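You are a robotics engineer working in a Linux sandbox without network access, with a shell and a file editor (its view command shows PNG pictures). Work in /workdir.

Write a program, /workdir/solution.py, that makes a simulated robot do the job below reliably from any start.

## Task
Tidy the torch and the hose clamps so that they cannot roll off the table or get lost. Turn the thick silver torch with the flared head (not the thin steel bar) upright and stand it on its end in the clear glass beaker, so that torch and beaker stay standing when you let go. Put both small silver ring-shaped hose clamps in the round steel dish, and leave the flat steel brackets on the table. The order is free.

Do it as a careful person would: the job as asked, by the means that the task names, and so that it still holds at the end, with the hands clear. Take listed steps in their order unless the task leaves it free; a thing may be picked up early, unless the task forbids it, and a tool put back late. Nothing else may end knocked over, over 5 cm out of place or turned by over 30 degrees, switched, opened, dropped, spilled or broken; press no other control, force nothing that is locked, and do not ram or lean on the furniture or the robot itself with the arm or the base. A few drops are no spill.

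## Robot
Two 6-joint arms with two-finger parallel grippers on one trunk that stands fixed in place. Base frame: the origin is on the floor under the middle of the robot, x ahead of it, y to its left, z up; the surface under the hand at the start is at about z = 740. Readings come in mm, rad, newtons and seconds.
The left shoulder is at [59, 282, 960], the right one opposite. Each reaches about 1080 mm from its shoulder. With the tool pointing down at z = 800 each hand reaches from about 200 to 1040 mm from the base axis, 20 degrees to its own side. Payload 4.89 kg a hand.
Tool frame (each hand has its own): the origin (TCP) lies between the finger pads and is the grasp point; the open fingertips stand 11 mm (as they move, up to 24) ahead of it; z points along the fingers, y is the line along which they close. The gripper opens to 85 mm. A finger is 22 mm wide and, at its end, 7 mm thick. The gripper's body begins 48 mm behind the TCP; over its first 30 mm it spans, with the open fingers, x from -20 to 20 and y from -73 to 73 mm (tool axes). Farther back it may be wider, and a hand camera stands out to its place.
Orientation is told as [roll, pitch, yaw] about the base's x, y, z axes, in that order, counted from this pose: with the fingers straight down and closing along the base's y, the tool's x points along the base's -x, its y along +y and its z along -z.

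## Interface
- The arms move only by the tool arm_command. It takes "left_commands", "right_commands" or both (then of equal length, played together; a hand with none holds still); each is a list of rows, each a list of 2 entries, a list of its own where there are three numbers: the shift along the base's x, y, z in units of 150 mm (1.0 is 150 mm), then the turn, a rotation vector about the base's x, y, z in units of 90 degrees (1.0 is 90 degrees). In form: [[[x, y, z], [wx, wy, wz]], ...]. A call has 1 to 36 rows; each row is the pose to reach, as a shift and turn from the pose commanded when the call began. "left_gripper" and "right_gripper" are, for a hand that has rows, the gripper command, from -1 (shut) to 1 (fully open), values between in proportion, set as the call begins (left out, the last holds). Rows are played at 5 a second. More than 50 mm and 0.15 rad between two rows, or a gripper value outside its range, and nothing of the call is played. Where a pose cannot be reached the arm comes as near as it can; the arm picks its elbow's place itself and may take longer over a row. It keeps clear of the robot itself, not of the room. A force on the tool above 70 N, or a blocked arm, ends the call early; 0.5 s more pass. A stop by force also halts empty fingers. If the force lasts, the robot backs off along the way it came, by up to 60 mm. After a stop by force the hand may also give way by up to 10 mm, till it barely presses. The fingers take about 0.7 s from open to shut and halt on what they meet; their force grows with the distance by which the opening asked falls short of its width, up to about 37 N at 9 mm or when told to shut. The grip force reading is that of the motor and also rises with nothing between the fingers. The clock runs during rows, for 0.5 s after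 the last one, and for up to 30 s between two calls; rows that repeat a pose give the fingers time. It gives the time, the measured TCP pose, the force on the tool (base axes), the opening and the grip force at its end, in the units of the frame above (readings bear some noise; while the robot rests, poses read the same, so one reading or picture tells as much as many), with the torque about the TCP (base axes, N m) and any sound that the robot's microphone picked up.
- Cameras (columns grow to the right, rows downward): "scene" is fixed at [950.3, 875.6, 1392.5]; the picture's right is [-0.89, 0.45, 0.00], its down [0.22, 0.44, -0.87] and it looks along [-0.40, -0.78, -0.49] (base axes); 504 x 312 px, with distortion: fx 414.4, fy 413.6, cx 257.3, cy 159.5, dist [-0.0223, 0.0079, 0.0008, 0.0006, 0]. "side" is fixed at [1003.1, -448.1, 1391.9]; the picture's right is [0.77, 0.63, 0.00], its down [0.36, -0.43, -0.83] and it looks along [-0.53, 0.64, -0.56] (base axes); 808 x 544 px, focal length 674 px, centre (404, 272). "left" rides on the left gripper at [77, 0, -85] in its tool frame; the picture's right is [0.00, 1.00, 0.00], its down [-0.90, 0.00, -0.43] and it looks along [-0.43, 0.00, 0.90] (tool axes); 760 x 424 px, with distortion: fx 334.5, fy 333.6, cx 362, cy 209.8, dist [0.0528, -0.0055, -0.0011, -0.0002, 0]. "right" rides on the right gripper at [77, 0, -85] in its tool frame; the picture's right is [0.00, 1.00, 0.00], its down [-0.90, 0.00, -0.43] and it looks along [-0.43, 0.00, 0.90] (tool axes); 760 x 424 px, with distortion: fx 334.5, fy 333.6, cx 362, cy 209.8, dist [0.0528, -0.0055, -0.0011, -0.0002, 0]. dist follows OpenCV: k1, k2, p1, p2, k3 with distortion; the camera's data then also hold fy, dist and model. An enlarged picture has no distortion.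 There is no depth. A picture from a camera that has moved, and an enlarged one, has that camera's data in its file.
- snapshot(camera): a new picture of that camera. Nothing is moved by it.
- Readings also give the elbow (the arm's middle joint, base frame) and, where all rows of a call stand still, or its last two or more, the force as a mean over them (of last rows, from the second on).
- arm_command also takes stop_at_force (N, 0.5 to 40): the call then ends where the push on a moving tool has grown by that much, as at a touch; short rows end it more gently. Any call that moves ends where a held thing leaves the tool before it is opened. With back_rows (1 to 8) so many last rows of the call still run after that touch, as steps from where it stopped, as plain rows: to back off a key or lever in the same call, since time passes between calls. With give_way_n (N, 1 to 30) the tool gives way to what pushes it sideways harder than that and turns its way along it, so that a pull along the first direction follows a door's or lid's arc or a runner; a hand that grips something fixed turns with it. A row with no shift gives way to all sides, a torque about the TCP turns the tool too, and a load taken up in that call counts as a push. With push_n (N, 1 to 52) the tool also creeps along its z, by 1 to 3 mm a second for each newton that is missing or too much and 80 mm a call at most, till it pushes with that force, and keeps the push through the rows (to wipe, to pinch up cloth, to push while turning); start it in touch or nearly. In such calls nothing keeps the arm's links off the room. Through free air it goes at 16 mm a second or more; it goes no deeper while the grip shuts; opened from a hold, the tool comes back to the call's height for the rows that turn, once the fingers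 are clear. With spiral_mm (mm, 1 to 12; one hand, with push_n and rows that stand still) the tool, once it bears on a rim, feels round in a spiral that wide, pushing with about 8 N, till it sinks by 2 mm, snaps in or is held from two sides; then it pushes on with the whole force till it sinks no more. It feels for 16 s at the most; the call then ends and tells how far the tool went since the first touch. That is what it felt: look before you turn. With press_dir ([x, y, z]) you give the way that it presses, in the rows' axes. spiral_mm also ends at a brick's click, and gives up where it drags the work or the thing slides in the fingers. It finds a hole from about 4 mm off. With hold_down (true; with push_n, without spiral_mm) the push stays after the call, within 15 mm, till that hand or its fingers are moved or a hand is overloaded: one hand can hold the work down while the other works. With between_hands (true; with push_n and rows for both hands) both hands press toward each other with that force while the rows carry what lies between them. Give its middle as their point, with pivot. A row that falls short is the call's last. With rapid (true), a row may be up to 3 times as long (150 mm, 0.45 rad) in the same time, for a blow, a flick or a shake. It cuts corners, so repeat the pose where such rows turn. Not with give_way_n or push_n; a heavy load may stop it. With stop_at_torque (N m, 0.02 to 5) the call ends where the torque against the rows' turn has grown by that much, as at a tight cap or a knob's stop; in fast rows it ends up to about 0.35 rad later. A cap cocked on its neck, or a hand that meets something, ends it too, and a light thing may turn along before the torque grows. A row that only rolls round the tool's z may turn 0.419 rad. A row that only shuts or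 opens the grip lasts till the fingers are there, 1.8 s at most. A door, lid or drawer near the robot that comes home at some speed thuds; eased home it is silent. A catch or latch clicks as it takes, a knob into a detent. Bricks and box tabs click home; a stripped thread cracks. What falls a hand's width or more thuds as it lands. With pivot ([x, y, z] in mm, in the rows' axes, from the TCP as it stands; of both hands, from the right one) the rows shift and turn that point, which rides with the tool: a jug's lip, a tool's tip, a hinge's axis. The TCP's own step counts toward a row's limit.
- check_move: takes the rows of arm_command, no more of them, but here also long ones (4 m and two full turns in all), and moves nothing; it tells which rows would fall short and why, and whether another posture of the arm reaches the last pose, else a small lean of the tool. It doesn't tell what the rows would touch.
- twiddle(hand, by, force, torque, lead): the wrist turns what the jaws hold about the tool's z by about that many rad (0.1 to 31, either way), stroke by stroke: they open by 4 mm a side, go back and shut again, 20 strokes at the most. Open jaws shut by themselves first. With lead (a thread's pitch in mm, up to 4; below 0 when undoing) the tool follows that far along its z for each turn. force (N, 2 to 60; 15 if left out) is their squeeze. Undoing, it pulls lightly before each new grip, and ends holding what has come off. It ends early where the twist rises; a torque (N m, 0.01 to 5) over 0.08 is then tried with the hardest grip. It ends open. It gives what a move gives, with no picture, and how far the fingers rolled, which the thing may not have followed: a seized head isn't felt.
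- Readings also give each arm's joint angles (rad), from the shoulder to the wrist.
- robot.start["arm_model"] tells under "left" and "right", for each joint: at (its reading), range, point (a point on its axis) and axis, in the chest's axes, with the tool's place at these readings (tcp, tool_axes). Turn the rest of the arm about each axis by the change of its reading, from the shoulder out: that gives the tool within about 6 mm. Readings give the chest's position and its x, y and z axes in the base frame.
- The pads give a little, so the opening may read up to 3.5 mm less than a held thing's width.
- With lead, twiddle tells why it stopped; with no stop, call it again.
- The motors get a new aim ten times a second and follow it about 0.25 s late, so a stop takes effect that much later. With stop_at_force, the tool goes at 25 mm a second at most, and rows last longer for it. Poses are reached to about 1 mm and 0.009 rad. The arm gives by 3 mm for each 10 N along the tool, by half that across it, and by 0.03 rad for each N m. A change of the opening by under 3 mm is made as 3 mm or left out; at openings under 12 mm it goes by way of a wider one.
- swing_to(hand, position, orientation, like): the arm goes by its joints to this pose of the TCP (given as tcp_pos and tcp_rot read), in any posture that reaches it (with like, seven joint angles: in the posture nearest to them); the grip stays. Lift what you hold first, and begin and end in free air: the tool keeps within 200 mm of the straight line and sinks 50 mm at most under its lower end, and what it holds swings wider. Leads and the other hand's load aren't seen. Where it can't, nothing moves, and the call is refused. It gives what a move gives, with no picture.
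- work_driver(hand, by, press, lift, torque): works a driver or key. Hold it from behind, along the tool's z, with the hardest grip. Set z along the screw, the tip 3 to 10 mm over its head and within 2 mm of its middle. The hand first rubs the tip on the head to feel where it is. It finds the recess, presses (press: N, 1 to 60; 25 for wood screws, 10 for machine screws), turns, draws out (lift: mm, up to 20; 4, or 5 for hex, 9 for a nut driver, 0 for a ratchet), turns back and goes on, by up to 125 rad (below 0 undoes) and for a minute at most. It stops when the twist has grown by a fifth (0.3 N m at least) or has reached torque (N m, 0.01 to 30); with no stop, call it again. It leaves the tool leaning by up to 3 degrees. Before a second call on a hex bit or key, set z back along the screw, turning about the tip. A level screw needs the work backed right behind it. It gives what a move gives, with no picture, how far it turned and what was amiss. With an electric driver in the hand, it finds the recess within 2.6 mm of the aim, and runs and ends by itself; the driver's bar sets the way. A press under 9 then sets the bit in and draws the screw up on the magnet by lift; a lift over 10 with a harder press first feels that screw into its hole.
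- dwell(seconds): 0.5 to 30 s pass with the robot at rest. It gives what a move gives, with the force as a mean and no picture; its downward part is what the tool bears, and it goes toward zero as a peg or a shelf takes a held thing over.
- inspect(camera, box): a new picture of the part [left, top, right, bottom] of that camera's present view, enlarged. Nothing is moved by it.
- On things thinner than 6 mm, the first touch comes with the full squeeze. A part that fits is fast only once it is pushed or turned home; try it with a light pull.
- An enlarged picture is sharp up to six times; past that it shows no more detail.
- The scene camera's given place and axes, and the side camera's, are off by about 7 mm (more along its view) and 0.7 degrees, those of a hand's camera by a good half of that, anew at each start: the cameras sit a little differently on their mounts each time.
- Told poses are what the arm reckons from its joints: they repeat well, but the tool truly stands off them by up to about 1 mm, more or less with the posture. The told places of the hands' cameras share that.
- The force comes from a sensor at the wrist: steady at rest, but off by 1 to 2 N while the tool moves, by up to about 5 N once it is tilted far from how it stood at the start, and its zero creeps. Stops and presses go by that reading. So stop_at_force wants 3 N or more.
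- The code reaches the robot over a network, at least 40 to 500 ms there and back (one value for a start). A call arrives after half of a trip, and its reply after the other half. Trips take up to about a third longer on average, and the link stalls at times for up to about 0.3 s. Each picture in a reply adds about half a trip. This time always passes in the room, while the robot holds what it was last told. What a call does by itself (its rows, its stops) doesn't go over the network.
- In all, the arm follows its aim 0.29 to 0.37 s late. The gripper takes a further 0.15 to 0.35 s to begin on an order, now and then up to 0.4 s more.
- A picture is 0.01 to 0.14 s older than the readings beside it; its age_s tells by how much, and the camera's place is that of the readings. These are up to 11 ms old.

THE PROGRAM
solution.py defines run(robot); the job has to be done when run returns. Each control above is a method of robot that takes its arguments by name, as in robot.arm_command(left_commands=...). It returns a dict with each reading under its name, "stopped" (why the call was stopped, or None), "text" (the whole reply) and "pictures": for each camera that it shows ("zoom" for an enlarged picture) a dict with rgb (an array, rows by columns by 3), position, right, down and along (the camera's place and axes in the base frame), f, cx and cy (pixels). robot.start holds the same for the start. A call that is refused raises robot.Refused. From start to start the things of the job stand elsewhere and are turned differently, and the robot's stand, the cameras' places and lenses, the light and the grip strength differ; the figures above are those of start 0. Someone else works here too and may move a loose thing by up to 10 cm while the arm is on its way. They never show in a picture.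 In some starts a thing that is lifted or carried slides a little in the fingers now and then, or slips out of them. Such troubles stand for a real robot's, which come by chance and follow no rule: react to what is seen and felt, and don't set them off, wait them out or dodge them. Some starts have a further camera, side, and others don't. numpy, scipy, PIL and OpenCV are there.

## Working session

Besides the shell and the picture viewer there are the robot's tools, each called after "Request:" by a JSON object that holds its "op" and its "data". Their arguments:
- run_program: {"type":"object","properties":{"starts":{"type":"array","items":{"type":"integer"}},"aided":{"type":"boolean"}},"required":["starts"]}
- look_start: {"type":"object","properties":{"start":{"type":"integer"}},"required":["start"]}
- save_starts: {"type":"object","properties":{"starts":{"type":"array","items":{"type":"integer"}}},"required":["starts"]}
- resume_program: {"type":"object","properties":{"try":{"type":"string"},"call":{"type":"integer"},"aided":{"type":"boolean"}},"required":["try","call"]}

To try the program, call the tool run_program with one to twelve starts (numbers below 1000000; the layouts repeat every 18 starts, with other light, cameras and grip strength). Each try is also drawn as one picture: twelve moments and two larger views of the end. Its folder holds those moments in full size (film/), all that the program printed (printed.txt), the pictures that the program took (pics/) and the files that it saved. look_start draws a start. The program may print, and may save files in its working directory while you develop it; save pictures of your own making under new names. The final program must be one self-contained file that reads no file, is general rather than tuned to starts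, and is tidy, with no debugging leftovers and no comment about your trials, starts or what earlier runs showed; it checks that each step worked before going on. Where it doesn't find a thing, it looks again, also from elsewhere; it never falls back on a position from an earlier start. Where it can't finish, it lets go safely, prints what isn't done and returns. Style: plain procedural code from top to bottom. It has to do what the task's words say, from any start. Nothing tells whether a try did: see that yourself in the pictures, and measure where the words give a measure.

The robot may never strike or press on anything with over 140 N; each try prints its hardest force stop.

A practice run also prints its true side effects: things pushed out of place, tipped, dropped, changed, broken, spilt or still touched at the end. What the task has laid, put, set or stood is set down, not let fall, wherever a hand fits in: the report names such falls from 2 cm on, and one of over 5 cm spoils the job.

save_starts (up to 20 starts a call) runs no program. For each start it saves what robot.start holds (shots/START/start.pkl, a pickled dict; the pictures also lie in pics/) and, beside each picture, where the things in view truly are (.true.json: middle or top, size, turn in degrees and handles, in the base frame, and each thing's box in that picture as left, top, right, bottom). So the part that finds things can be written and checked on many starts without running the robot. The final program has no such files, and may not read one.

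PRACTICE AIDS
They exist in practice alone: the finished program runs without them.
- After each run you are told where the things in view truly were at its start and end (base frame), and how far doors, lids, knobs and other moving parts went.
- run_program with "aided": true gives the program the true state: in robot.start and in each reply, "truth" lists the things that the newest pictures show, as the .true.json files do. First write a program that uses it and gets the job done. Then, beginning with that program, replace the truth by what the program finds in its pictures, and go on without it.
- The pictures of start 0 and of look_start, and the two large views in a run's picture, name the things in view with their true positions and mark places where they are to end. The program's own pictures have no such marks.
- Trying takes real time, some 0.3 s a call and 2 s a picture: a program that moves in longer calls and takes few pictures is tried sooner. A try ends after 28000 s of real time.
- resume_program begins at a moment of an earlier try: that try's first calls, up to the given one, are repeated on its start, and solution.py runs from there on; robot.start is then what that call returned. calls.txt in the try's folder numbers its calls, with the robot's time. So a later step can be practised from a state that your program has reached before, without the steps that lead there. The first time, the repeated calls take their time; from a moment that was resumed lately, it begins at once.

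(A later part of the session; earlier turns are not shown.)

Request:
{"op": "run_program", "data": {"starts": [108,109,110,111,112,113,114,115,116]}}

```text
start 108: the program ran to its end; ended at 364 s after 163 calls; force stops 0; side effects: none; picture: runs/006_start108/film.png
truly, at the start (base frame, mm): torch middle [410.0, 0.0, 762.0], turned -133.0 degrees; measuring beaker middle [591.0, 59.0, 787.0], turned -114.0 degrees; hose clamp middle [869.0, 204.0, 750.0], turned -90.0 degrees; parts dish middle [520.0, 365.0, 761.0], turned 143.0 degrees; hose clamp middle [899.0, 139.0, 750.0], turned -90.0 degrees; display plug middle [725.0, 646.0, 744.0], turned 180.0 degrees; display lead middle [723.0, 289.0, 752.0]; throttle lead middle [864.0, 503.0, 744.0]
truly, at the end (base frame, mm): torch middle [590.0, 54.0, 826.0], turned 98.0 degrees; measuring beaker middle [591.0, 59.0, 787.0], turned -114.0 degrees; hose clamp middle [506.0, 338.0, 760.0], turned -96.0 degrees; parts dish middle [520.0, 365.0, 761.0], turned 143.0 degrees; hose clamp middle [527.0, 390.0, 760.0], turned -95.0 degrees; right clamp screw middle [518.0, 372.0, 760.0], turned to 0.4 degrees (shut 0.0, open 360.0); right clamp band middle [547.0, 391.0, 760.0], turned to 0.0 degrees (shut 0.0, open 15.0); left clamp band middle [526.0, 339.0, 760.0], turned to 0.0 degrees (shut 0.0, open 15.0); left clamp screw middle [497.0, 320.0, 760.0], turned to 0.4 degrees (shut 0.0, open 360.0)
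truly, parts that move: plus key slides from 0 (shut) to 2 (open) mm: -0 at the start, -0 to -0 on the way, -0 at the end; power key slides from 0 (shut) to 2 (open) mm: -0 at the start, -0 to -0 on the way, -0 at the end; minus key slides from 0 (shut) to 2 (open) mm: -0 at the start, -0 to -0 on the way, -0 at the end; throttle grip turns from 0 (shut) to 65 (open) degrees: -0 at the start, -0 to -0 on the way, -0 at the end; zip slider slides from 0 (shut) to 197 (open) mm: 0 at the start, 0 to 0 on the way, 0 at the end; left clamp screw turns from 0 (shut) to 360 (open) degrees: 0 at the start, 0 to 0.4 on the way, 0.4 at the end; left clamp band turns from 0 (shut) to 15 (open) degrees: -0 at the start, -0 to -0 on the way, 0 at the end; cut-off lever turns from 0 (shut) to 26 (open) degrees: -0 at the start, -0 to -0 on the way, -0 at the end
Done: both hose clamps lie in the dish and the torch stands in the beaker.

start 109: the program ran to its end; ended at 301 s after 131 calls; force stops 0; side effects: none; picture: runs/006_start109/film.png
truly, at the start (base frame, mm): torch middle [603.0, -420.0, 762.0], turned -103.0 degrees; measuring beaker middle [522.0, -611.0, 787.0], turned 43.0 degrees; hose clamp middle [869.0, 204.0, 750.0], turned -90.0 degrees; parts dish middle [480.0, 222.0, 761.0], turned 20.0 degrees; hose clamp middle [899.0, 139.0, 750.0], turned -90.0 degrees; extension bar middle [500.0, -130.0, 749.0], turned 0.0 degrees; plus key middle [716.0, 196.0, 785.0], slid to -0.0 (shut 0.0, open 2.0); power key middle [703.0, 194.0, 771.0], slid to -0.0 (shut 0.0, open 2.0); minus key middle [690.0, 192.0, 757.0], slid to -0.0 (shut 0.0, open 2.0); handlebar display middle [733.0, 169.0, 767.0], turned -90.0 degrees; zip slider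 middle [758.0, 63.0, 765.0], slid to 0.0 (shut 0.0, open 197.0); display lead middle [723.0, 289.0, 752.0]
truly, at the end (base frame, mm): torch middle [523.0, -614.0, 826.0], turned 83.0 degrees; measuring beaker middle [522.0, -611.0, 787.0], turned 43.0 degrees; hose clamp middle [458.0, 198.0, 760.0], turned -110.0 degrees; parts dish middle [480.0, 222.0, 761.0], turned 20.0 degrees; hose clamp middle [486.0, 244.0, 760.0], turned -92.0 degrees; right clamp band middle [507.0, 246.0, 760.0], turned to 0.0 degrees (shut 0.0, open 15.0); right clamp screw middle [479.0, 225.0, 760.0], turned to 0.3 degrees (shut 0.0, open 360.0); left clamp band middle [478.0, 194.0, 760.0], turned to 0.0 degrees (shut 0.0, open 15.0); left clamp screw middle [445.0, 183.0, 760.0], turned to 0.3 degrees (shut 0.0, open 360.0)
truly, parts that move: plus key slides from 0 (shut) to 2 (open) mm: -0 at the start, -0 to -0 on the way, -0 at the end; power key slides from 0 (shut) to 2 (open) mm: -0 at the start, -0 to -0 on the way, -0 at the end; minus key slides from 0 (shut) to 2 (open) mm: -0 at the start, -0 to -0 on the way, -0 at the end; zip slider slides from 0 (shut) to 197 (open) mm: 0 at the start, 0 to 0 on the way, 0 at the end; throttle grip turns from 0 (shut) to 65 (open) degrees: -0 at the start, -0 to -0 on the way, -0 at the end; left clamp screw turns from 0 (shut) to 360 (open) degrees: 0 at the start, 0 to 0.3 on the way, 0.3 at the end; left clamp band turns from 0 (shut) to 15 (open) degrees: -0 at the start, -0 to -0 on the way, 0 at the end; cut-off lever turns from 0 (shut) to 26 (open) degrees: -0 at the start, -0 to -0 on the way, -0 at the end
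Done: both hose clamps lie in the dish and the torch stands in the beaker.

start 110: the program ran to its end; ended at 432 s after 195 calls; force stops 0; side effects: none; picture: runs/006_start110/film.png
truly, at the start (base frame, mm): torch middle [494.0, -77.0, 762.0], turned 37.0 degrees; measuring beaker middle [408.0, -215.0, 787.0], turned -54.0 degrees; hose clamp middle [869.0, 254.0, 750.0], turned -90.0 degrees; parts dish middle [508.0, 373.0, 761.0], turned 157.0 degrees; hose clamp middle [899.0, 189.0, 750.0], turned -90.0 degrees; extension bar middle [435.0, 90.0, 749.0], turned 0.0 degrees; plus key middle [716.0, 246.0, 785.0], slid to -0.0 (shut 0.0, open 2.0); zip slider middle [758.0, 113.0, 765.0], slid to 0.0 (shut 0.0, open 197.0); power key middle [703.0, 244.0, 771.0], slid to -0.0 (shut 0.0, open 2.0); display lead middle [723.0, 339.0, 752.0]; minus key middle [690.0, 242.0, 757.0], slid to -0.0 (shut 0.0, open 2.0); case lid middle [868.0, 38.0, 780.0], turned to -0.0 degrees (shut 0.0, open 170.0)
truly, at the end (base frame, mm): torch middle [411.0, -219.0, 826.0], turned 146.0 degrees; measuring beaker middle [408.0, -215.0, 787.0], turned -54.0 degrees; hose clamp middle [493.0, 345.0, 760.0], turned -96.0 degrees; parts dish middle [508.0, 373.0, 761.0], turned 157.0 degrees; hose clamp middle [514.0, 395.0, 760.0], turned -74.0 degrees; right clamp band middle [533.0, 404.0, 760.0], turned to 0.0 degrees (shut 0.0, open 15.0); left clamp band middle [514.0, 346.0, 760.0], turned to 0.0 degrees (shut 0.0, open 15.0); left clamp screw middle [485.0, 327.0, 760.0], turned to 0.3 degrees (shut 0.0, open 360.0)
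truly, parts that move: plus key slides from 0 (shut) to 2 (open) mm: -0 at the start, -0 to -0 on the way, -0 at the end; zip slider slides from 0 (shut) to 197 (open) mm: 0 at the start, 0 to 0 on the way, 0 at the end; power key slides from 0 (shut) to 2 (open) mm: -0 at the start, -0 to -0 on the way, -0 at the end; minus key slides from 0 (shut) to 2 (open) mm: -0 at the start, -0 to -0 on the way, -0 at the end; case lid turns from 0 (shut) to 170 (open) degrees: -0 at the start, -0 to -0 on the way, -0 at the end; throttle grip turns from 0 (shut) to 65 (open) degrees: -0 at the start, -0 to -0 on the way, -0 at the end; left clamp screw turns from 0 (shut) to 360 (open) degrees: 0 at the start, 0 to 0.3 on the way, 0.3 at the end; left clamp band turns from 0 (shut) to 15 (open) degrees: -0 at the start, -0 to -0 on the way, 0 at the end
Done: both hose clamps lie in the dish and the torch stands in the beaker.

start 111: the program ran to its end; ended at 265 s after 136 calls; force stops 0; side effects: none; picture: runs/006_start111/film.png
truly, at the start (base frame, mm): torch middle [459.0, -161.0, 762.0], turned -22.0 degrees; measuring beaker middle [590.0, -281.0, 787.0], turned -82.0 degrees; hose clamp middle [869.0, 254.0, 750.0], turned -90.0 degrees; parts dish middle [521.0, 275.0, 761.0], turned -159.0 degrees; hose clamp middle [899.0, 189.0, 750.0], turned -90.0 degrees; plus key middle [716.0, 246.0, 785.0], slid to -0.0 (shut 0.0, open 2.0); power key middle [703.0, 244.0, 771.0], slid to -0.0 (shut 0.0, open 2.0); minus key middle [690.0, 242.0, 757.0], slid to -0.0 (shut 0.0, open 2.0); handlebar display middle [733.0, 219.0, 767.0], turned -90.0 degrees; display lead middle [723.0, 339.0, 752.0]; extension bar middle [500.0, 44.0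, 749.0], turned 0.0 degrees
truly, at the end (base frame, mm): torch middle [587.0, -286.0, 826.0], turned 43.0 degrees; measuring beaker middle [590.0, -281.0, 787.0], turned -82.0 degrees; hose clamp middle [500.0, 252.0, 760.0], turned -116.0 degrees; parts dish middle [521.0, 275.0, 761.0], turned -159.0 degrees; hose clamp middle [527.0, 296.0, 760.0], turned -91.0 degrees; right clamp band middle [548.0, 299.0, 760.0], turned to 0.0 degrees (shut 0.0, open 15.0); right clamp screw middle [521.0, 278.0, 760.0], turned to 0.2 degrees (shut 0.0, open 360.0); left clamp screw middle [486.0, 238.0, 760.0], turned to 0.2 degrees (shut 0.0, open 360.0); left clamp band middle [519.0, 246.0, 760.0], turned to 0.0 degrees (shut 0.0, open 15.0)
truly, parts that move: plus key slides from 0 (shut) to 2 (open) mm: -0 at the start, -0 to -0 on the way, -0 at the end; power key slides from 0 (shut) to 2 (open) mm: -0 at the start, -0 to -0 on the way, -0 at the end; minus key slides from 0 (shut) to 2 (open) mm: -0 at the start, -0 to -0 on the way, -0 at the end; zip slider slides from 0 (shut) to 197 (open) mm: 0 at the start, 0 to 0 on the way, 0 at the end; throttle grip turns from 0 (shut) to 65 (open) degrees: -0 at the start, -0 to -0 on the way, -0 at the end; left clamp screw turns from 0 (shut) to 360 (open) degrees: 0 at the start, 0 to 0.2 on the way, 0.2 at the end; left clamp band turns from 0 (shut) to 15 (open) degrees: -0 at the start, -0 to -0 on the way, 0 at the end; right clamp screw turns from 0 (shut) to 360 (open) degrees: -0 at the start, -0 to 0.2 on the way, 0.2 at the end
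Done: both hose clamps lie in the dish and the torch stands in the beaker.

start 112: the program ran to its end; ended at 241 s after 127 calls; force stops 0; side effects: none; picture: runs/006_start112/film.png
truly, at the start (base frame, mm): torch middle [590.0, -206.0, 762.0], turned 87.0 degrees; measuring beaker middle [434.0, -528.0, 787.0], turned 7.0 degrees; hose clamp middle [919.0, 204.0, 750.0], turned -90.0 degrees; parts dish middle [530.0, 185.0, 761.0], turned 107.0 degrees; hose clamp middle [949.0, 139.0, 750.0], turned -90.0 degrees; extension bar middle [550.0, -6.0, 749.0], turned 0.0 degrees; plus key middle [766.0, 196.0, 785.0], slid to -0.0 (shut 0.0, open 2.0); power key middle [753.0, 194.0, 771.0], slid to -0.0 (shut 0.0, open 2.0); minus key middle [740.0, 192.0, 757.0], slid to -0.0 (shut 0.0, open 2.0); handlebar display middle [783.0, 169.0, 767.0], turned -90.0 degrees
truly, at the end (base frame, mm): torch middle [436.0, -526.0, 826.0], turned -81.0 degrees; measuring beaker middle [434.0, -528.0, 787.0], turned 7.0 degrees; hose clamp middle [538.0, 208.0, 760.0], turned -96.0 degrees; parts dish middle [530.0, 185.0, 761.0], turned 107.0 degrees; hose clamp middle [512.0, 169.0, 760.0], turned -173.0 degrees; left clamp band middle [558.0, 209.0, 760.0], turned to 0.0 degrees (shut 0.0, open 15.0); left clamp screw middle [529.0, 190.0, 760.0], turned to 0.2 degrees (shut 0.0, open 360.0); right clamp screw middle [493.0, 173.0, 760.0], turned to 0.0 degrees (shut 0.0, open 360.0)
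truly, parts that move: plus key slides from 0 (shut) to 2 (open) mm: -0 at the start, -0 to -0 on the way, -0 at the end; power key slides from 0 (shut) to 2 (open) mm: -0 at the start, -0 to -0 on the way, -0 at the end; minus key slides from 0 (shut) to 2 (open) mm: -0 at the start, -0 to -0 on the way, -0 at the end; throttle grip turns from 0 (shut) to 65 (open) degrees: -0 at the start, -0 to -0 on the way, -0 at the end; zip slider slides from 0 (shut) to 197 (open) mm: 0 at the start, 0 to 0 on the way, 0 at the end; left clamp band turns from 0 (shut) to 15 (open) degrees: -0 at the start, -0 to -0 on the way, 0 at the end; left clamp screw turns from 0 (shut) to 360 (open) degrees: 0 at the start, 0 to 0.2 on the way, 0.2 at the end; cut-off lever turns from 0 (shut) to 26 (open) degrees: -0 at the start, -0 to -0 on the way, -0 at the end
Done: both hose clamps lie in the dish and the torch stands in the beaker.

start 113: the program ran to its end; ended at 230 s after 118 calls; force stops 0; side effects: none; picture: runs/006_start113/film.png
truly, at the start (base frame, mm): torch middle [597.0, -91.0, 762.0], turned 30.0 degrees; measuring beaker middle [610.0, -238.0, 787.0], turned 11.0 degrees; hose clamp middle [869.0, 304.0, 750.0], turned -90.0 degrees; parts dish middle [410.0, 348.0, 761.0], turned 82.0 degrees; hose clamp middle [899.0, 239.0, 750.0], turned -90.0 degrees; plus key middle [716.0, 296.0, 785.0], slid to -0.0 (shut 0.0, open 2.0); power key middle [703.0, 294.0, 771.0], slid to -0.0 (shut 0.0, open 2.0); minus key middle [690.0, 292.0, 757.0], slid to -0.0 (shut 0.0, open 2.0); display lead middle [723.0, 389.0, 752.0]; handlebar display middle [733.0, 269.0, 767.0], turned -90.0 degrees; extension bar middle [500.0, 207.0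, 749.0], turned 0.0 degrees; throttle grip middle [805.0, 381.0, 760.0], turned to -0.0 degrees (shut 0.0, open 65.0); zip slider middle [758.0, 163.0, 765.0], slid to 0.0 (shut 0.0, open 197.0)
truly, at the end (base frame, mm): torch middle [614.0, -234.0, 826.0], turned -101.0 degrees; measuring beaker middle [610.0, -238.0, 787.0], turned 11.0 degrees; hose clamp middle [394.0, 320.0, 760.0], turned -100.0 degrees; parts dish middle [410.0, 348.0, 761.0], turned 82.0 degrees; hose clamp middle [416.0, 373.0, 760.0], turned -94.0 degrees; right clamp band middle [436.0, 374.0, 760.0], turned to 0.0 degrees (shut 0.0, open 15.0); right clamp screw middle [408.0, 355.0, 760.0], turned to 0.3 degrees (shut 0.0, open 360.0); left clamp band middle [415.0, 320.0, 760.0], turned to 0.0 degrees (shut 0.0, open 15.0); left clamp screw middle [384.0, 303.0, 760.0], turned to 0.3 degrees (shut 0.0, open 360.0); extension bar middle [500.0, 207.0, 749.0], turned 0.0 degrees
truly, parts that move: plus key slides from 0 (shut) to 2 (open) mm: -0 at the start, -0 to -0 on the way, -0 at the end; power key slides from 0 (shut) to 2 (open) mm: -0 at the start, -0 to -0 on the way, -0 at the end; minus key slides from 0 (shut) to 2 (open) mm: -0 at the start, -0 to -0 on the way, -0 at the end; throttle grip turns from 0 (shut) to 65 (open) degrees: -0 at the start, -0 to -0 on the way, -0 at the end; zip slider slides from 0 (shut) to 197 (open) mm: 0 at the start, 0 to 0 on the way, 0 at the end; left clamp screw turns from 0 (shut) to 360 (open) degrees: 0 at the start, 0 to 0.3 on the way, 0.3 at the end; case lid turns from 0 (shut) to 170 (open) degrees: -0 at the start, -0 to -0 on the way, -0 at the end; left clamp band turns from 0 (shut) to 15 (open) degrees: -0 at the start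, -0 to -0 on the way, 0 at the end
Done: both hose clamps lie in the dish and the torch stands in the beaker.

start 114: the program ran to its end; ended at 345 s after 189 calls; force stops 0; side effects: none; picture: runs/006_start114/film.png
truly, at the start (base frame, mm): torch middle [573.0, -164.0, 762.0], turned -34.0 degrees; measuring beaker middle [477.0, -596.0, 787.0], turned 113.0 degrees; hose clamp middle [869.0, 304.0, 750.0], turned -90.0 degrees; parts dish middle [473.0, 91.0, 761.0], turned 20.0 degrees; hose clamp middle [899.0, 239.0, 750.0], turned -90.0 degrees; plus key middle [716.0, 296.0, 785.0], slid to -0.0 (shut 0.0, open 2.0); power key middle [703.0, 294.0, 771.0], slid to -0.0 (shut 0.0, open 2.0); handlebar display middle [733.0, 269.0, 767.0], turned -90.0 degrees; minus key middle [690.0, 293.0, 757.0], slid to -0.0 (shut 0.0, open 2.0); zip slider middle [758.0, 163.0, 765.0], slid to 0.0 (shut 0.0, open 197.0); extension bar middle [500.0, -52.0, 749.0], turned 0.0 degrees; display lead middle [723.0, 389.0, 752.0]
truly, at the end (base frame, mm): torch middle [474.0, -598.0, 826.0], turned 70.0 degrees; measuring beaker middle [477.0, -596.0, 787.0], turned 113.0 degrees; hose clamp middle [452.0, 69.0, 760.0], turned -116.0 degrees; parts dish middle [473.0, 91.0, 761.0], turned 20.0 degrees; hose clamp middle [486.0, 111.0, 760.0], turned -95.0 degrees
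truly, parts that move: plus key slides from 0 (shut) to 2 (open) mm: -0 at the start, -0 to -0 on the way, -0 at the end; power key slides from 0 (shut) to 2 (open) mm: -0 at the start, -0 to -0 on the way, -0 at the end; minus key slides from 0 (shut) to 2 (open) mm: -0 at the start, -0 to -0 on the way, -0 at the end; zip slider slides from 0 (shut) to 197 (open) mm: 0 at the start, 0 to 0 on the way, 0 at the end; throttle grip turns from 0 (shut) to 65 (open) degrees: -0 at the start, -0 to -0 on the way, -0 at the end; left clamp screw turns from 0 (shut) to 360 (open) degrees: 0 at the start, 0 to 0.2 on the way, 0.2 at the end; case lid turns from 0 (shut) to 170 (open) degrees: -0 at the start, -0 to -0 on the way, -0 at the end; left clamp band turns from 0 (shut) to 15 (open) degrees: -0 at the start, -0 to -0 on the way, 0 at the end
Done: both hose clamps lie in the dish and the torch stands in the beaker.

start 115: the program ran to its end; ended at 240 s after 121 calls; force stops 0; side effects: none; picture: runs/006_start115/film.png
truly, at the start (base frame, mm): torch middle [554.0, 76.0, 762.0], turned 171.0 degrees; measuring beaker middle [542.0, -58.0, 787.0], turned -32.0 degrees; hose clamp middle [819.0, 304.0, 750.0], turned -90.0 degrees; parts dish middle [468.0, 648.0, 761.0], turned 110.0 degrees; hose clamp middle [849.0, 239.0, 750.0], turned -90.0 degrees; extension bar middle [450.0, 293.0, 749.0], turned 0.0 degrees; plus key middle [666.0, 296.0, 785.0], slid to -0.0 (shut 0.0, open 2.0); power key middle [653.0, 294.0, 771.0], slid to -0.0 (shut 0.0, open 2.0); minus key middle [640.0, 292.0, 757.0], slid to -0.0 (shut 0.0, open 2.0)
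truly, at the end (base frame, mm): torch middle [540.0, -58.0, 826.0], turned -5.0 degrees; measuring beaker middle [542.0, -58.0, 787.0], turned -32.0 degrees; hose clamp middle [448.0, 624.0, 760.0], turned -115.0 degrees; parts dish middle [468.0, 648.0, 761.0], turned 110.0 degrees; hose clamp middle [474.0, 671.0, 760.0], turned -91.0 degrees; left clamp screw middle [434.0, 610.0, 760.0], turned to 0.4 degrees (shut 0.0, open 360.0); left clamp band middle [467.0, 618.0, 760.0], turned to 0.0 degrees (shut 0.0, open 15.0); extension bar middle [450.0, 293.0, 749.0], turned 0.0 degrees; right clamp band middle [494.0, 674.0, 760.0], turned to 0.0 degrees (shut 0.0, open 15.0); plus key middle [666.0, 296.0, 785.0], slid to -0.0 (shut 0.0, open 2.0); display lead middle [673.0, 389.0, 752.0]; power key middle [653.0, 294.0, 771.0], slid to -0.0 (shut 0.0, open 2.0); minus key middle [640.0, 292.0, 757.0], slid to -0.0 (shut 0.0, open 2.0)
truly, parts that move: plus key slides from 0 (shut) to 2 (open) mm: -0 at the start, -0 to -0 on the way, -0 at the end; power key slides from 0 (shut) to 2 (open) mm: -0 at the start, -0 to -0 on the way, -0 at the end; minus key slides from 0 (shut) to 2 (open) mm: -0 at the start, -0 to -0 on the way, -0 at the end; zip slider slides from 0 (shut) to 197 (open) mm: 0 at the start, 0 to 0 on the way, 0 at the end; throttle grip turns from 0 (shut) to 65 (open) degrees: -0 at the start, -0 to -0 on the way, -0 at the end; left clamp screw turns from 0 (shut) to 360 (open) degrees: 0 at the start, 0 to 0.4 on the way, 0.4 at the end; case lid turns from 0 (shut) to 170 (open) degrees: -0 at the start, -0 to -0 on the way, -0 at the end; left clamp band turns from 0 (shut) to 15 (open) degrees: -0 at the start, -0 to -0 on the way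, 0 at the end
Done: both hose clamps lie in the dish and the torch stands in the beaker.

start 116: the program ran to its end; ended at 285 s after 123 calls; force stops 0; side effects: none; picture: runs/006_start116/film.png
truly, at the start (base frame, mm): torch middle [583.0, 62.0, 762.0], turned 66.0 degrees; measuring beaker middle [526.0, -305.0, 787.0], turned 98.0 degrees; hose clamp middle [869.0, 254.0, 750.0], turned -90.0 degrees; parts dish middle [526.0, 486.0, 761.0], turned 132.0 degrees; hose clamp middle [899.0, 189.0, 750.0], turned -90.0 degrees; display lead middle [723.0, 339.0, 752.0]; plus key middle [716.0, 246.0, 785.0], slid to -0.0 (shut 0.0, open 2.0); power key middle [703.0, 244.0, 771.0], slid to -0.0 (shut 0.0, open 2.0); throttle grip middle [805.0, 331.0, 760.0], turned to -0.0 degrees (shut 0.0, open 65.0); minus key middle [690.0, 242.0, 757.0], slid to -0.0 (shut 0.0, open 2.0); handlebar display middle [733.0, 219.0, 767.0], turned -90.0 degrees; zip slider middle [758.0, 113.0, 765.0], slid to 0.0 (shut 0.0, open 197.0); twist throttle middle [880.0, 335.0, 761.0], turned -78.0 degrees; extension bar middle [500.0, 241.0, 749.0], turned 0.0 degrees; throttle lead middle [864.0, 552.0, 744.0]; display plug middle [725.0, 696.0, 744.0], turned 180.0 degrees
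truly, at the end (base frame, mm): torch middle [524.0, -301.0, 826.0], turned -66.0 degrees; measuring beaker middle [526.0, -305.0, 787.0], turned 98.0 degrees; hose clamp middle [512.0, 458.0, 760.0], turned -91.0 degrees; parts dish middle [526.0, 486.0, 761.0], turned 132.0 degrees; hose clamp middle [534.0, 511.0, 760.0], turned -95.0 degrees; right clamp screw middle [526.0, 493.0, 760.0], turned to 0.3 degrees (shut 0.0, open 360.0); left clamp band middle [532.0, 461.0, 760.0], turned to 0.0 degrees (shut 0.0, open 15.0); right clamp band middle [554.0, 512.0, 760.0], turned to 0.0 degrees (shut 0.0, open 15.0); extension bar middle [500.0, 241.0, 749.0], turned 0.0 degrees
truly, parts that move: plus key slides from 0 (shut) to 2 (open) mm: -0 at the start, -0 to -0 on the way, -0 at the end; power key slides from 0 (shut) to 2 (open) mm: -0 at the start, -0 to -0 on the way, -0 at the end; throttle grip turns from 0 (shut) to 65 (open) degrees: -0 at the start, -0 to -0 on the way, -0 at the end; minus key slides from 0 (shut) to 2 (open) mm: -0 at the start, -0 to -0 on the way, -0 at the end; zip slider slides from 0 (shut) to 197 (open) mm: 0 at the start, 0 to 0 on the way, 0 at the end; left clamp screw turns from 0 (shut) to 360 (open) degrees: 0 at the start, 0 to 0.3 on the way, 0.3 at the end; left clamp band turns from 0 (shut) to 15 (open) degrees: -0 at the start, -0 to -0 on the way, 0 at the end; right clamp screw turns from 0 (shut) to 360 (open) degrees: -0 at the start, -0 to 0.3 on the way, 0.3 at the end
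Done: both hose clamps lie in the dish and the torch stands in the beaker.
```

```bash
cd /workdir; cat > ev.py <<'E'
import sys,re,glob,numpy as np
for d in sorted(sum([glob.glob('runs/'+a) for a in sys.argv[1:]],[])):
    L=open(d+'/dbg.txt').read().splitlines();out=[];prev=0
    cnt=lambda k:sum(bool(re.match(r'\S+ '+k,l)) for l in L)
    for i,l in enumerate(L):
        w=l.split()
        if 'left the tool' in l: out.append('SLIP@%s %s'%(w[0],re.findall(r'\[[^\]]*\]',l)[1]))
        elif 'stopped in' in l and not (i+1<len(L) and 'touched' in L[i+1]): out.append('STOP@%s z%s'%(w[0],re.findall(r'\[[^\]]*\]',l)[1].split()[-1][:-1]))
        elif 'NO ROUTE' in l: out.append('noroute@'+w[0])
        elif 'REFUSED' in l or 'check refused' in l: out.append('REFUSED@'+w[0])
        elif w[1]=='check' and 'fall short' in l: out.append('short@'+w[0])
        elif w[1]=='shift': out.append('shift@'+w[0])
        elif w[1]=='mv' and l.rstrip().endswith("']"): out.append('TXT@%s %s'%(w[0],l[l.rindex("['"):][:70]))
    H=[re.findall(r'-?[\d.]+',l)[1:6] for l in L if ' hold [' in l]
    print(d[5:],L[-1],'grips',cnt('clamp grip'),cnt('torch grip'),'glances',cnt('glance'),'|',' '.join(out[:14]))
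    print('     hold',' '.join('%.0f/%.0f/%.0f:%s'%(float(h[0]),float(h[1]),float(h[3]),h[4]) for h in H),'stands',[l.split()[2] for l in L if ' stands ' in l],
      'touch',[round(float(l.split()[2])-float(l.split()[3])) if 'None' not in l else None for l in L if ' touched ' in l])
E
python ev.py '006_*'
```

```text
006_start108 364.1 END 2 True grips 3 2 glances 15 | SLIP@150.0 [876.9, 208.7, 817.1] SLIP@237.3 [438.1, 31.2, 873.6] shift@254.0 STOP@283.6 z765.8
     hold -49/11/126:0.39 -46/13/127:0.49 -46/13/127:0.44 stands ['0.56'] touch [0, 0, 0]
006_start109 301.2 END 2 True grips 2 2 glances 12 | 
     hold -50/15/126:0.41 -50/12/125:0.47 -50/11/124:0.47 stands ['0.55'] touch [0, -1, 0]
006_start110 431.4 END 2 True grips 3 1 glances 17 | SLIP@90.1 [906.5, 194.6, 836.8] shift@213.8 SLIP@236.9 [479.1, -88.7, 821.8] shift@259.7 SLIP@283.8 [478.4, -89.6, 865.1] shift@306.1 STOP@342.5 z765.8
     hold -48/12/125:0.41 -49/14/124:0.42 -48/13/126:0.43 stands ['0.48'] touch [-1, 0, 1]
006_start111 265.1 END 2 True grips 2 2 glances 12 | SLIP@187.0 [419.6, -146.9, 880.3]
     hold -50/15/126:0.33 -51/15/126:0.41 -51/16/126:0.4 stands ['0.53'] touch [4, 0, 0]
006_start112 240.8 END 2 True grips 2 2 glances 12 | 
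     hold -48/11/126:0.47 -48/13/126:0.42 -49/15/127:0.43 stands ['0.55'] touch [0, 4, 1]
006_start113 229.8 END 2 True grips 2 1 glances 10 | 
     hold -46/12/126:0.41 -41/10/126:0.51 -41/9/126:0.5 stands ['0.58'] touch [0, -1, 2]
006_start114 345.0 END 2 True grips 3 2 glances 21 | SLIP@81.9 [906.8, 242.1, 859.9] STOP@245.5 z769.8
     hold -49/11/125:0.44 -45/11/127:0.51 -45/11/127:0.5 -49/11/126:0.43 -48/11/129:0.54 -48/12/129:0.51 stands ['0.56'] touch [3, 0, 0]
006_start115 239.6 END 2 True grips 2 1 glances 10 | 
     hold -52/11/126:0.38 -53/13/126:0.45 -53/13/126:0.46 stands ['0.58'] touch [0, 0, 1]
006_start116 285.0 END 2 True grips 2 1 glances 10 | noroute@274.7
     hold -49/11/126:0.44 -48/11/126:0.43 -50/13/126:0.43 -49/12/126:0.43 stands ['0.48'] touch [0, 0, 0]
```

```bash
cd /workdir && ls && wc -l src/*.py && cat build.py ed.py ev.py
```

```text
build.py
cal.pkl
data.py
ed.py
ev.py
kin.py
kin_test.py
lg.py
mont.py
off.py
pic.py
pics
runs
shots
solution.py
src
start0
summ.py
t_a.py
t_b.py
t_cal.py
t_glob.py
t_guess.py
t_held.py
t_hous.py
t_prof.py
t_rad.py
t_rim.py
t_st.py
t_stand.py
t_torch.py
t_unwrap.py
t_unwrap2.py
v
  100 src/aided1.py
   53 src/base0.py
  139 src/camera.py
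   70 src/circles.py
   18 src/dbg.py
  139 src/fit.py
   41 src/head.py
  414 src/job.py
  259 src/motion.py
  124 src/search.py
 1357 total
import sys,re
final=len(sys.argv)>1
parts=['head']+([] if final else ['dbg'])+['motion','camera','circles','fit','search','job']
s='\n\n\n'.join(open(f'src/{n}.py').read().strip('\n') for n in parts)+'\n'
if final: s=''.join(l for l in s.splitlines(True) if not l.strip().startswith('DBG'))
compile(s,'solution.py','exec');open('solution.py','w').write(s);print(len(s.splitlines()),'lines')
def sub(name,*pairs):
    p=f'/workdir/src/{name}.py';s=open(p).read()
    for a,b in zip(pairs[::2],pairs[1::2]):
        assert s.count(a)==1,(name,s.count(a),a)
        s=s.replace(a,b)
    open(p,'w').write(s)
def between(name,a,b,new):
    p=f'/workdir/src/{name}.py';s=open(p).read()
    i=s.index(a);j=s.index(b,i) if b else len(s)
    open(p,'w').write(s[:i]+new+s[j:])
import sys,re,glob,numpy as np
for d in sorted(sum([glob.glob('runs/'+a) for a in sys.argv[1:]],[])):
    L=open(d+'/dbg.txt').read().splitlines();out=[];prev=0
    cnt=lambda k:sum(bool(re.match(r'\S+ '+k,l)) for l in L)
    for i,l in enumerate(L):
        w=l.split()
        if 'left the tool' in l: out.append('SLIP@%s %s'%(w[0],re.findall(r'\[[^\]]*\]',l)[1]))
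        elif 'stopped in' in l and not (i+1<len(L) and 'touched' in L[i+1]): out.append('STOP@%s z%s'%(w[0],re.findall(r'\[[^\]]*\]',l)[1].split()[-1][:-1]))
        elif 'NO ROUTE' in l: out.append('noroute@'+w[0])
        elif 'REFUSED' in l or 'check refused' in l: out.append('REFUSED@'+w[0])
        elif w[1]=='check' and 'fall short' in l: out.append('short@'+w[0])
        elif w[1]=='shift': out.append('shift@'+w[0])
        elif w[1]=='mv' and l.rstrip().endswith("']"): out.append('TXT@%s %s'%(w[0],l[l.rindex("['"):][:70]))
    H=[re.findall(r'-?[\d.]+',l)[1:6] for l in L if ' hold [' in l]
    print(d[5:],L[-1],'grips',cnt('clamp grip'),cnt('torch grip'),'glances',cnt('glance'),'|',' '.join(out[:14]))
    print('     hold',' '.join('%.0f/%.0f/%.0f:%s'%(float(h[0]),float(h[1]),float(h[3]),h[4]) for h in H),'stands',[l.split()[2] for l in L if ' stands ' in l],
      'touch',[round(float(l.split()[2])-float(l.split()[3])) if 'None' not in l else None for l in L if ' touched ' in l])
```

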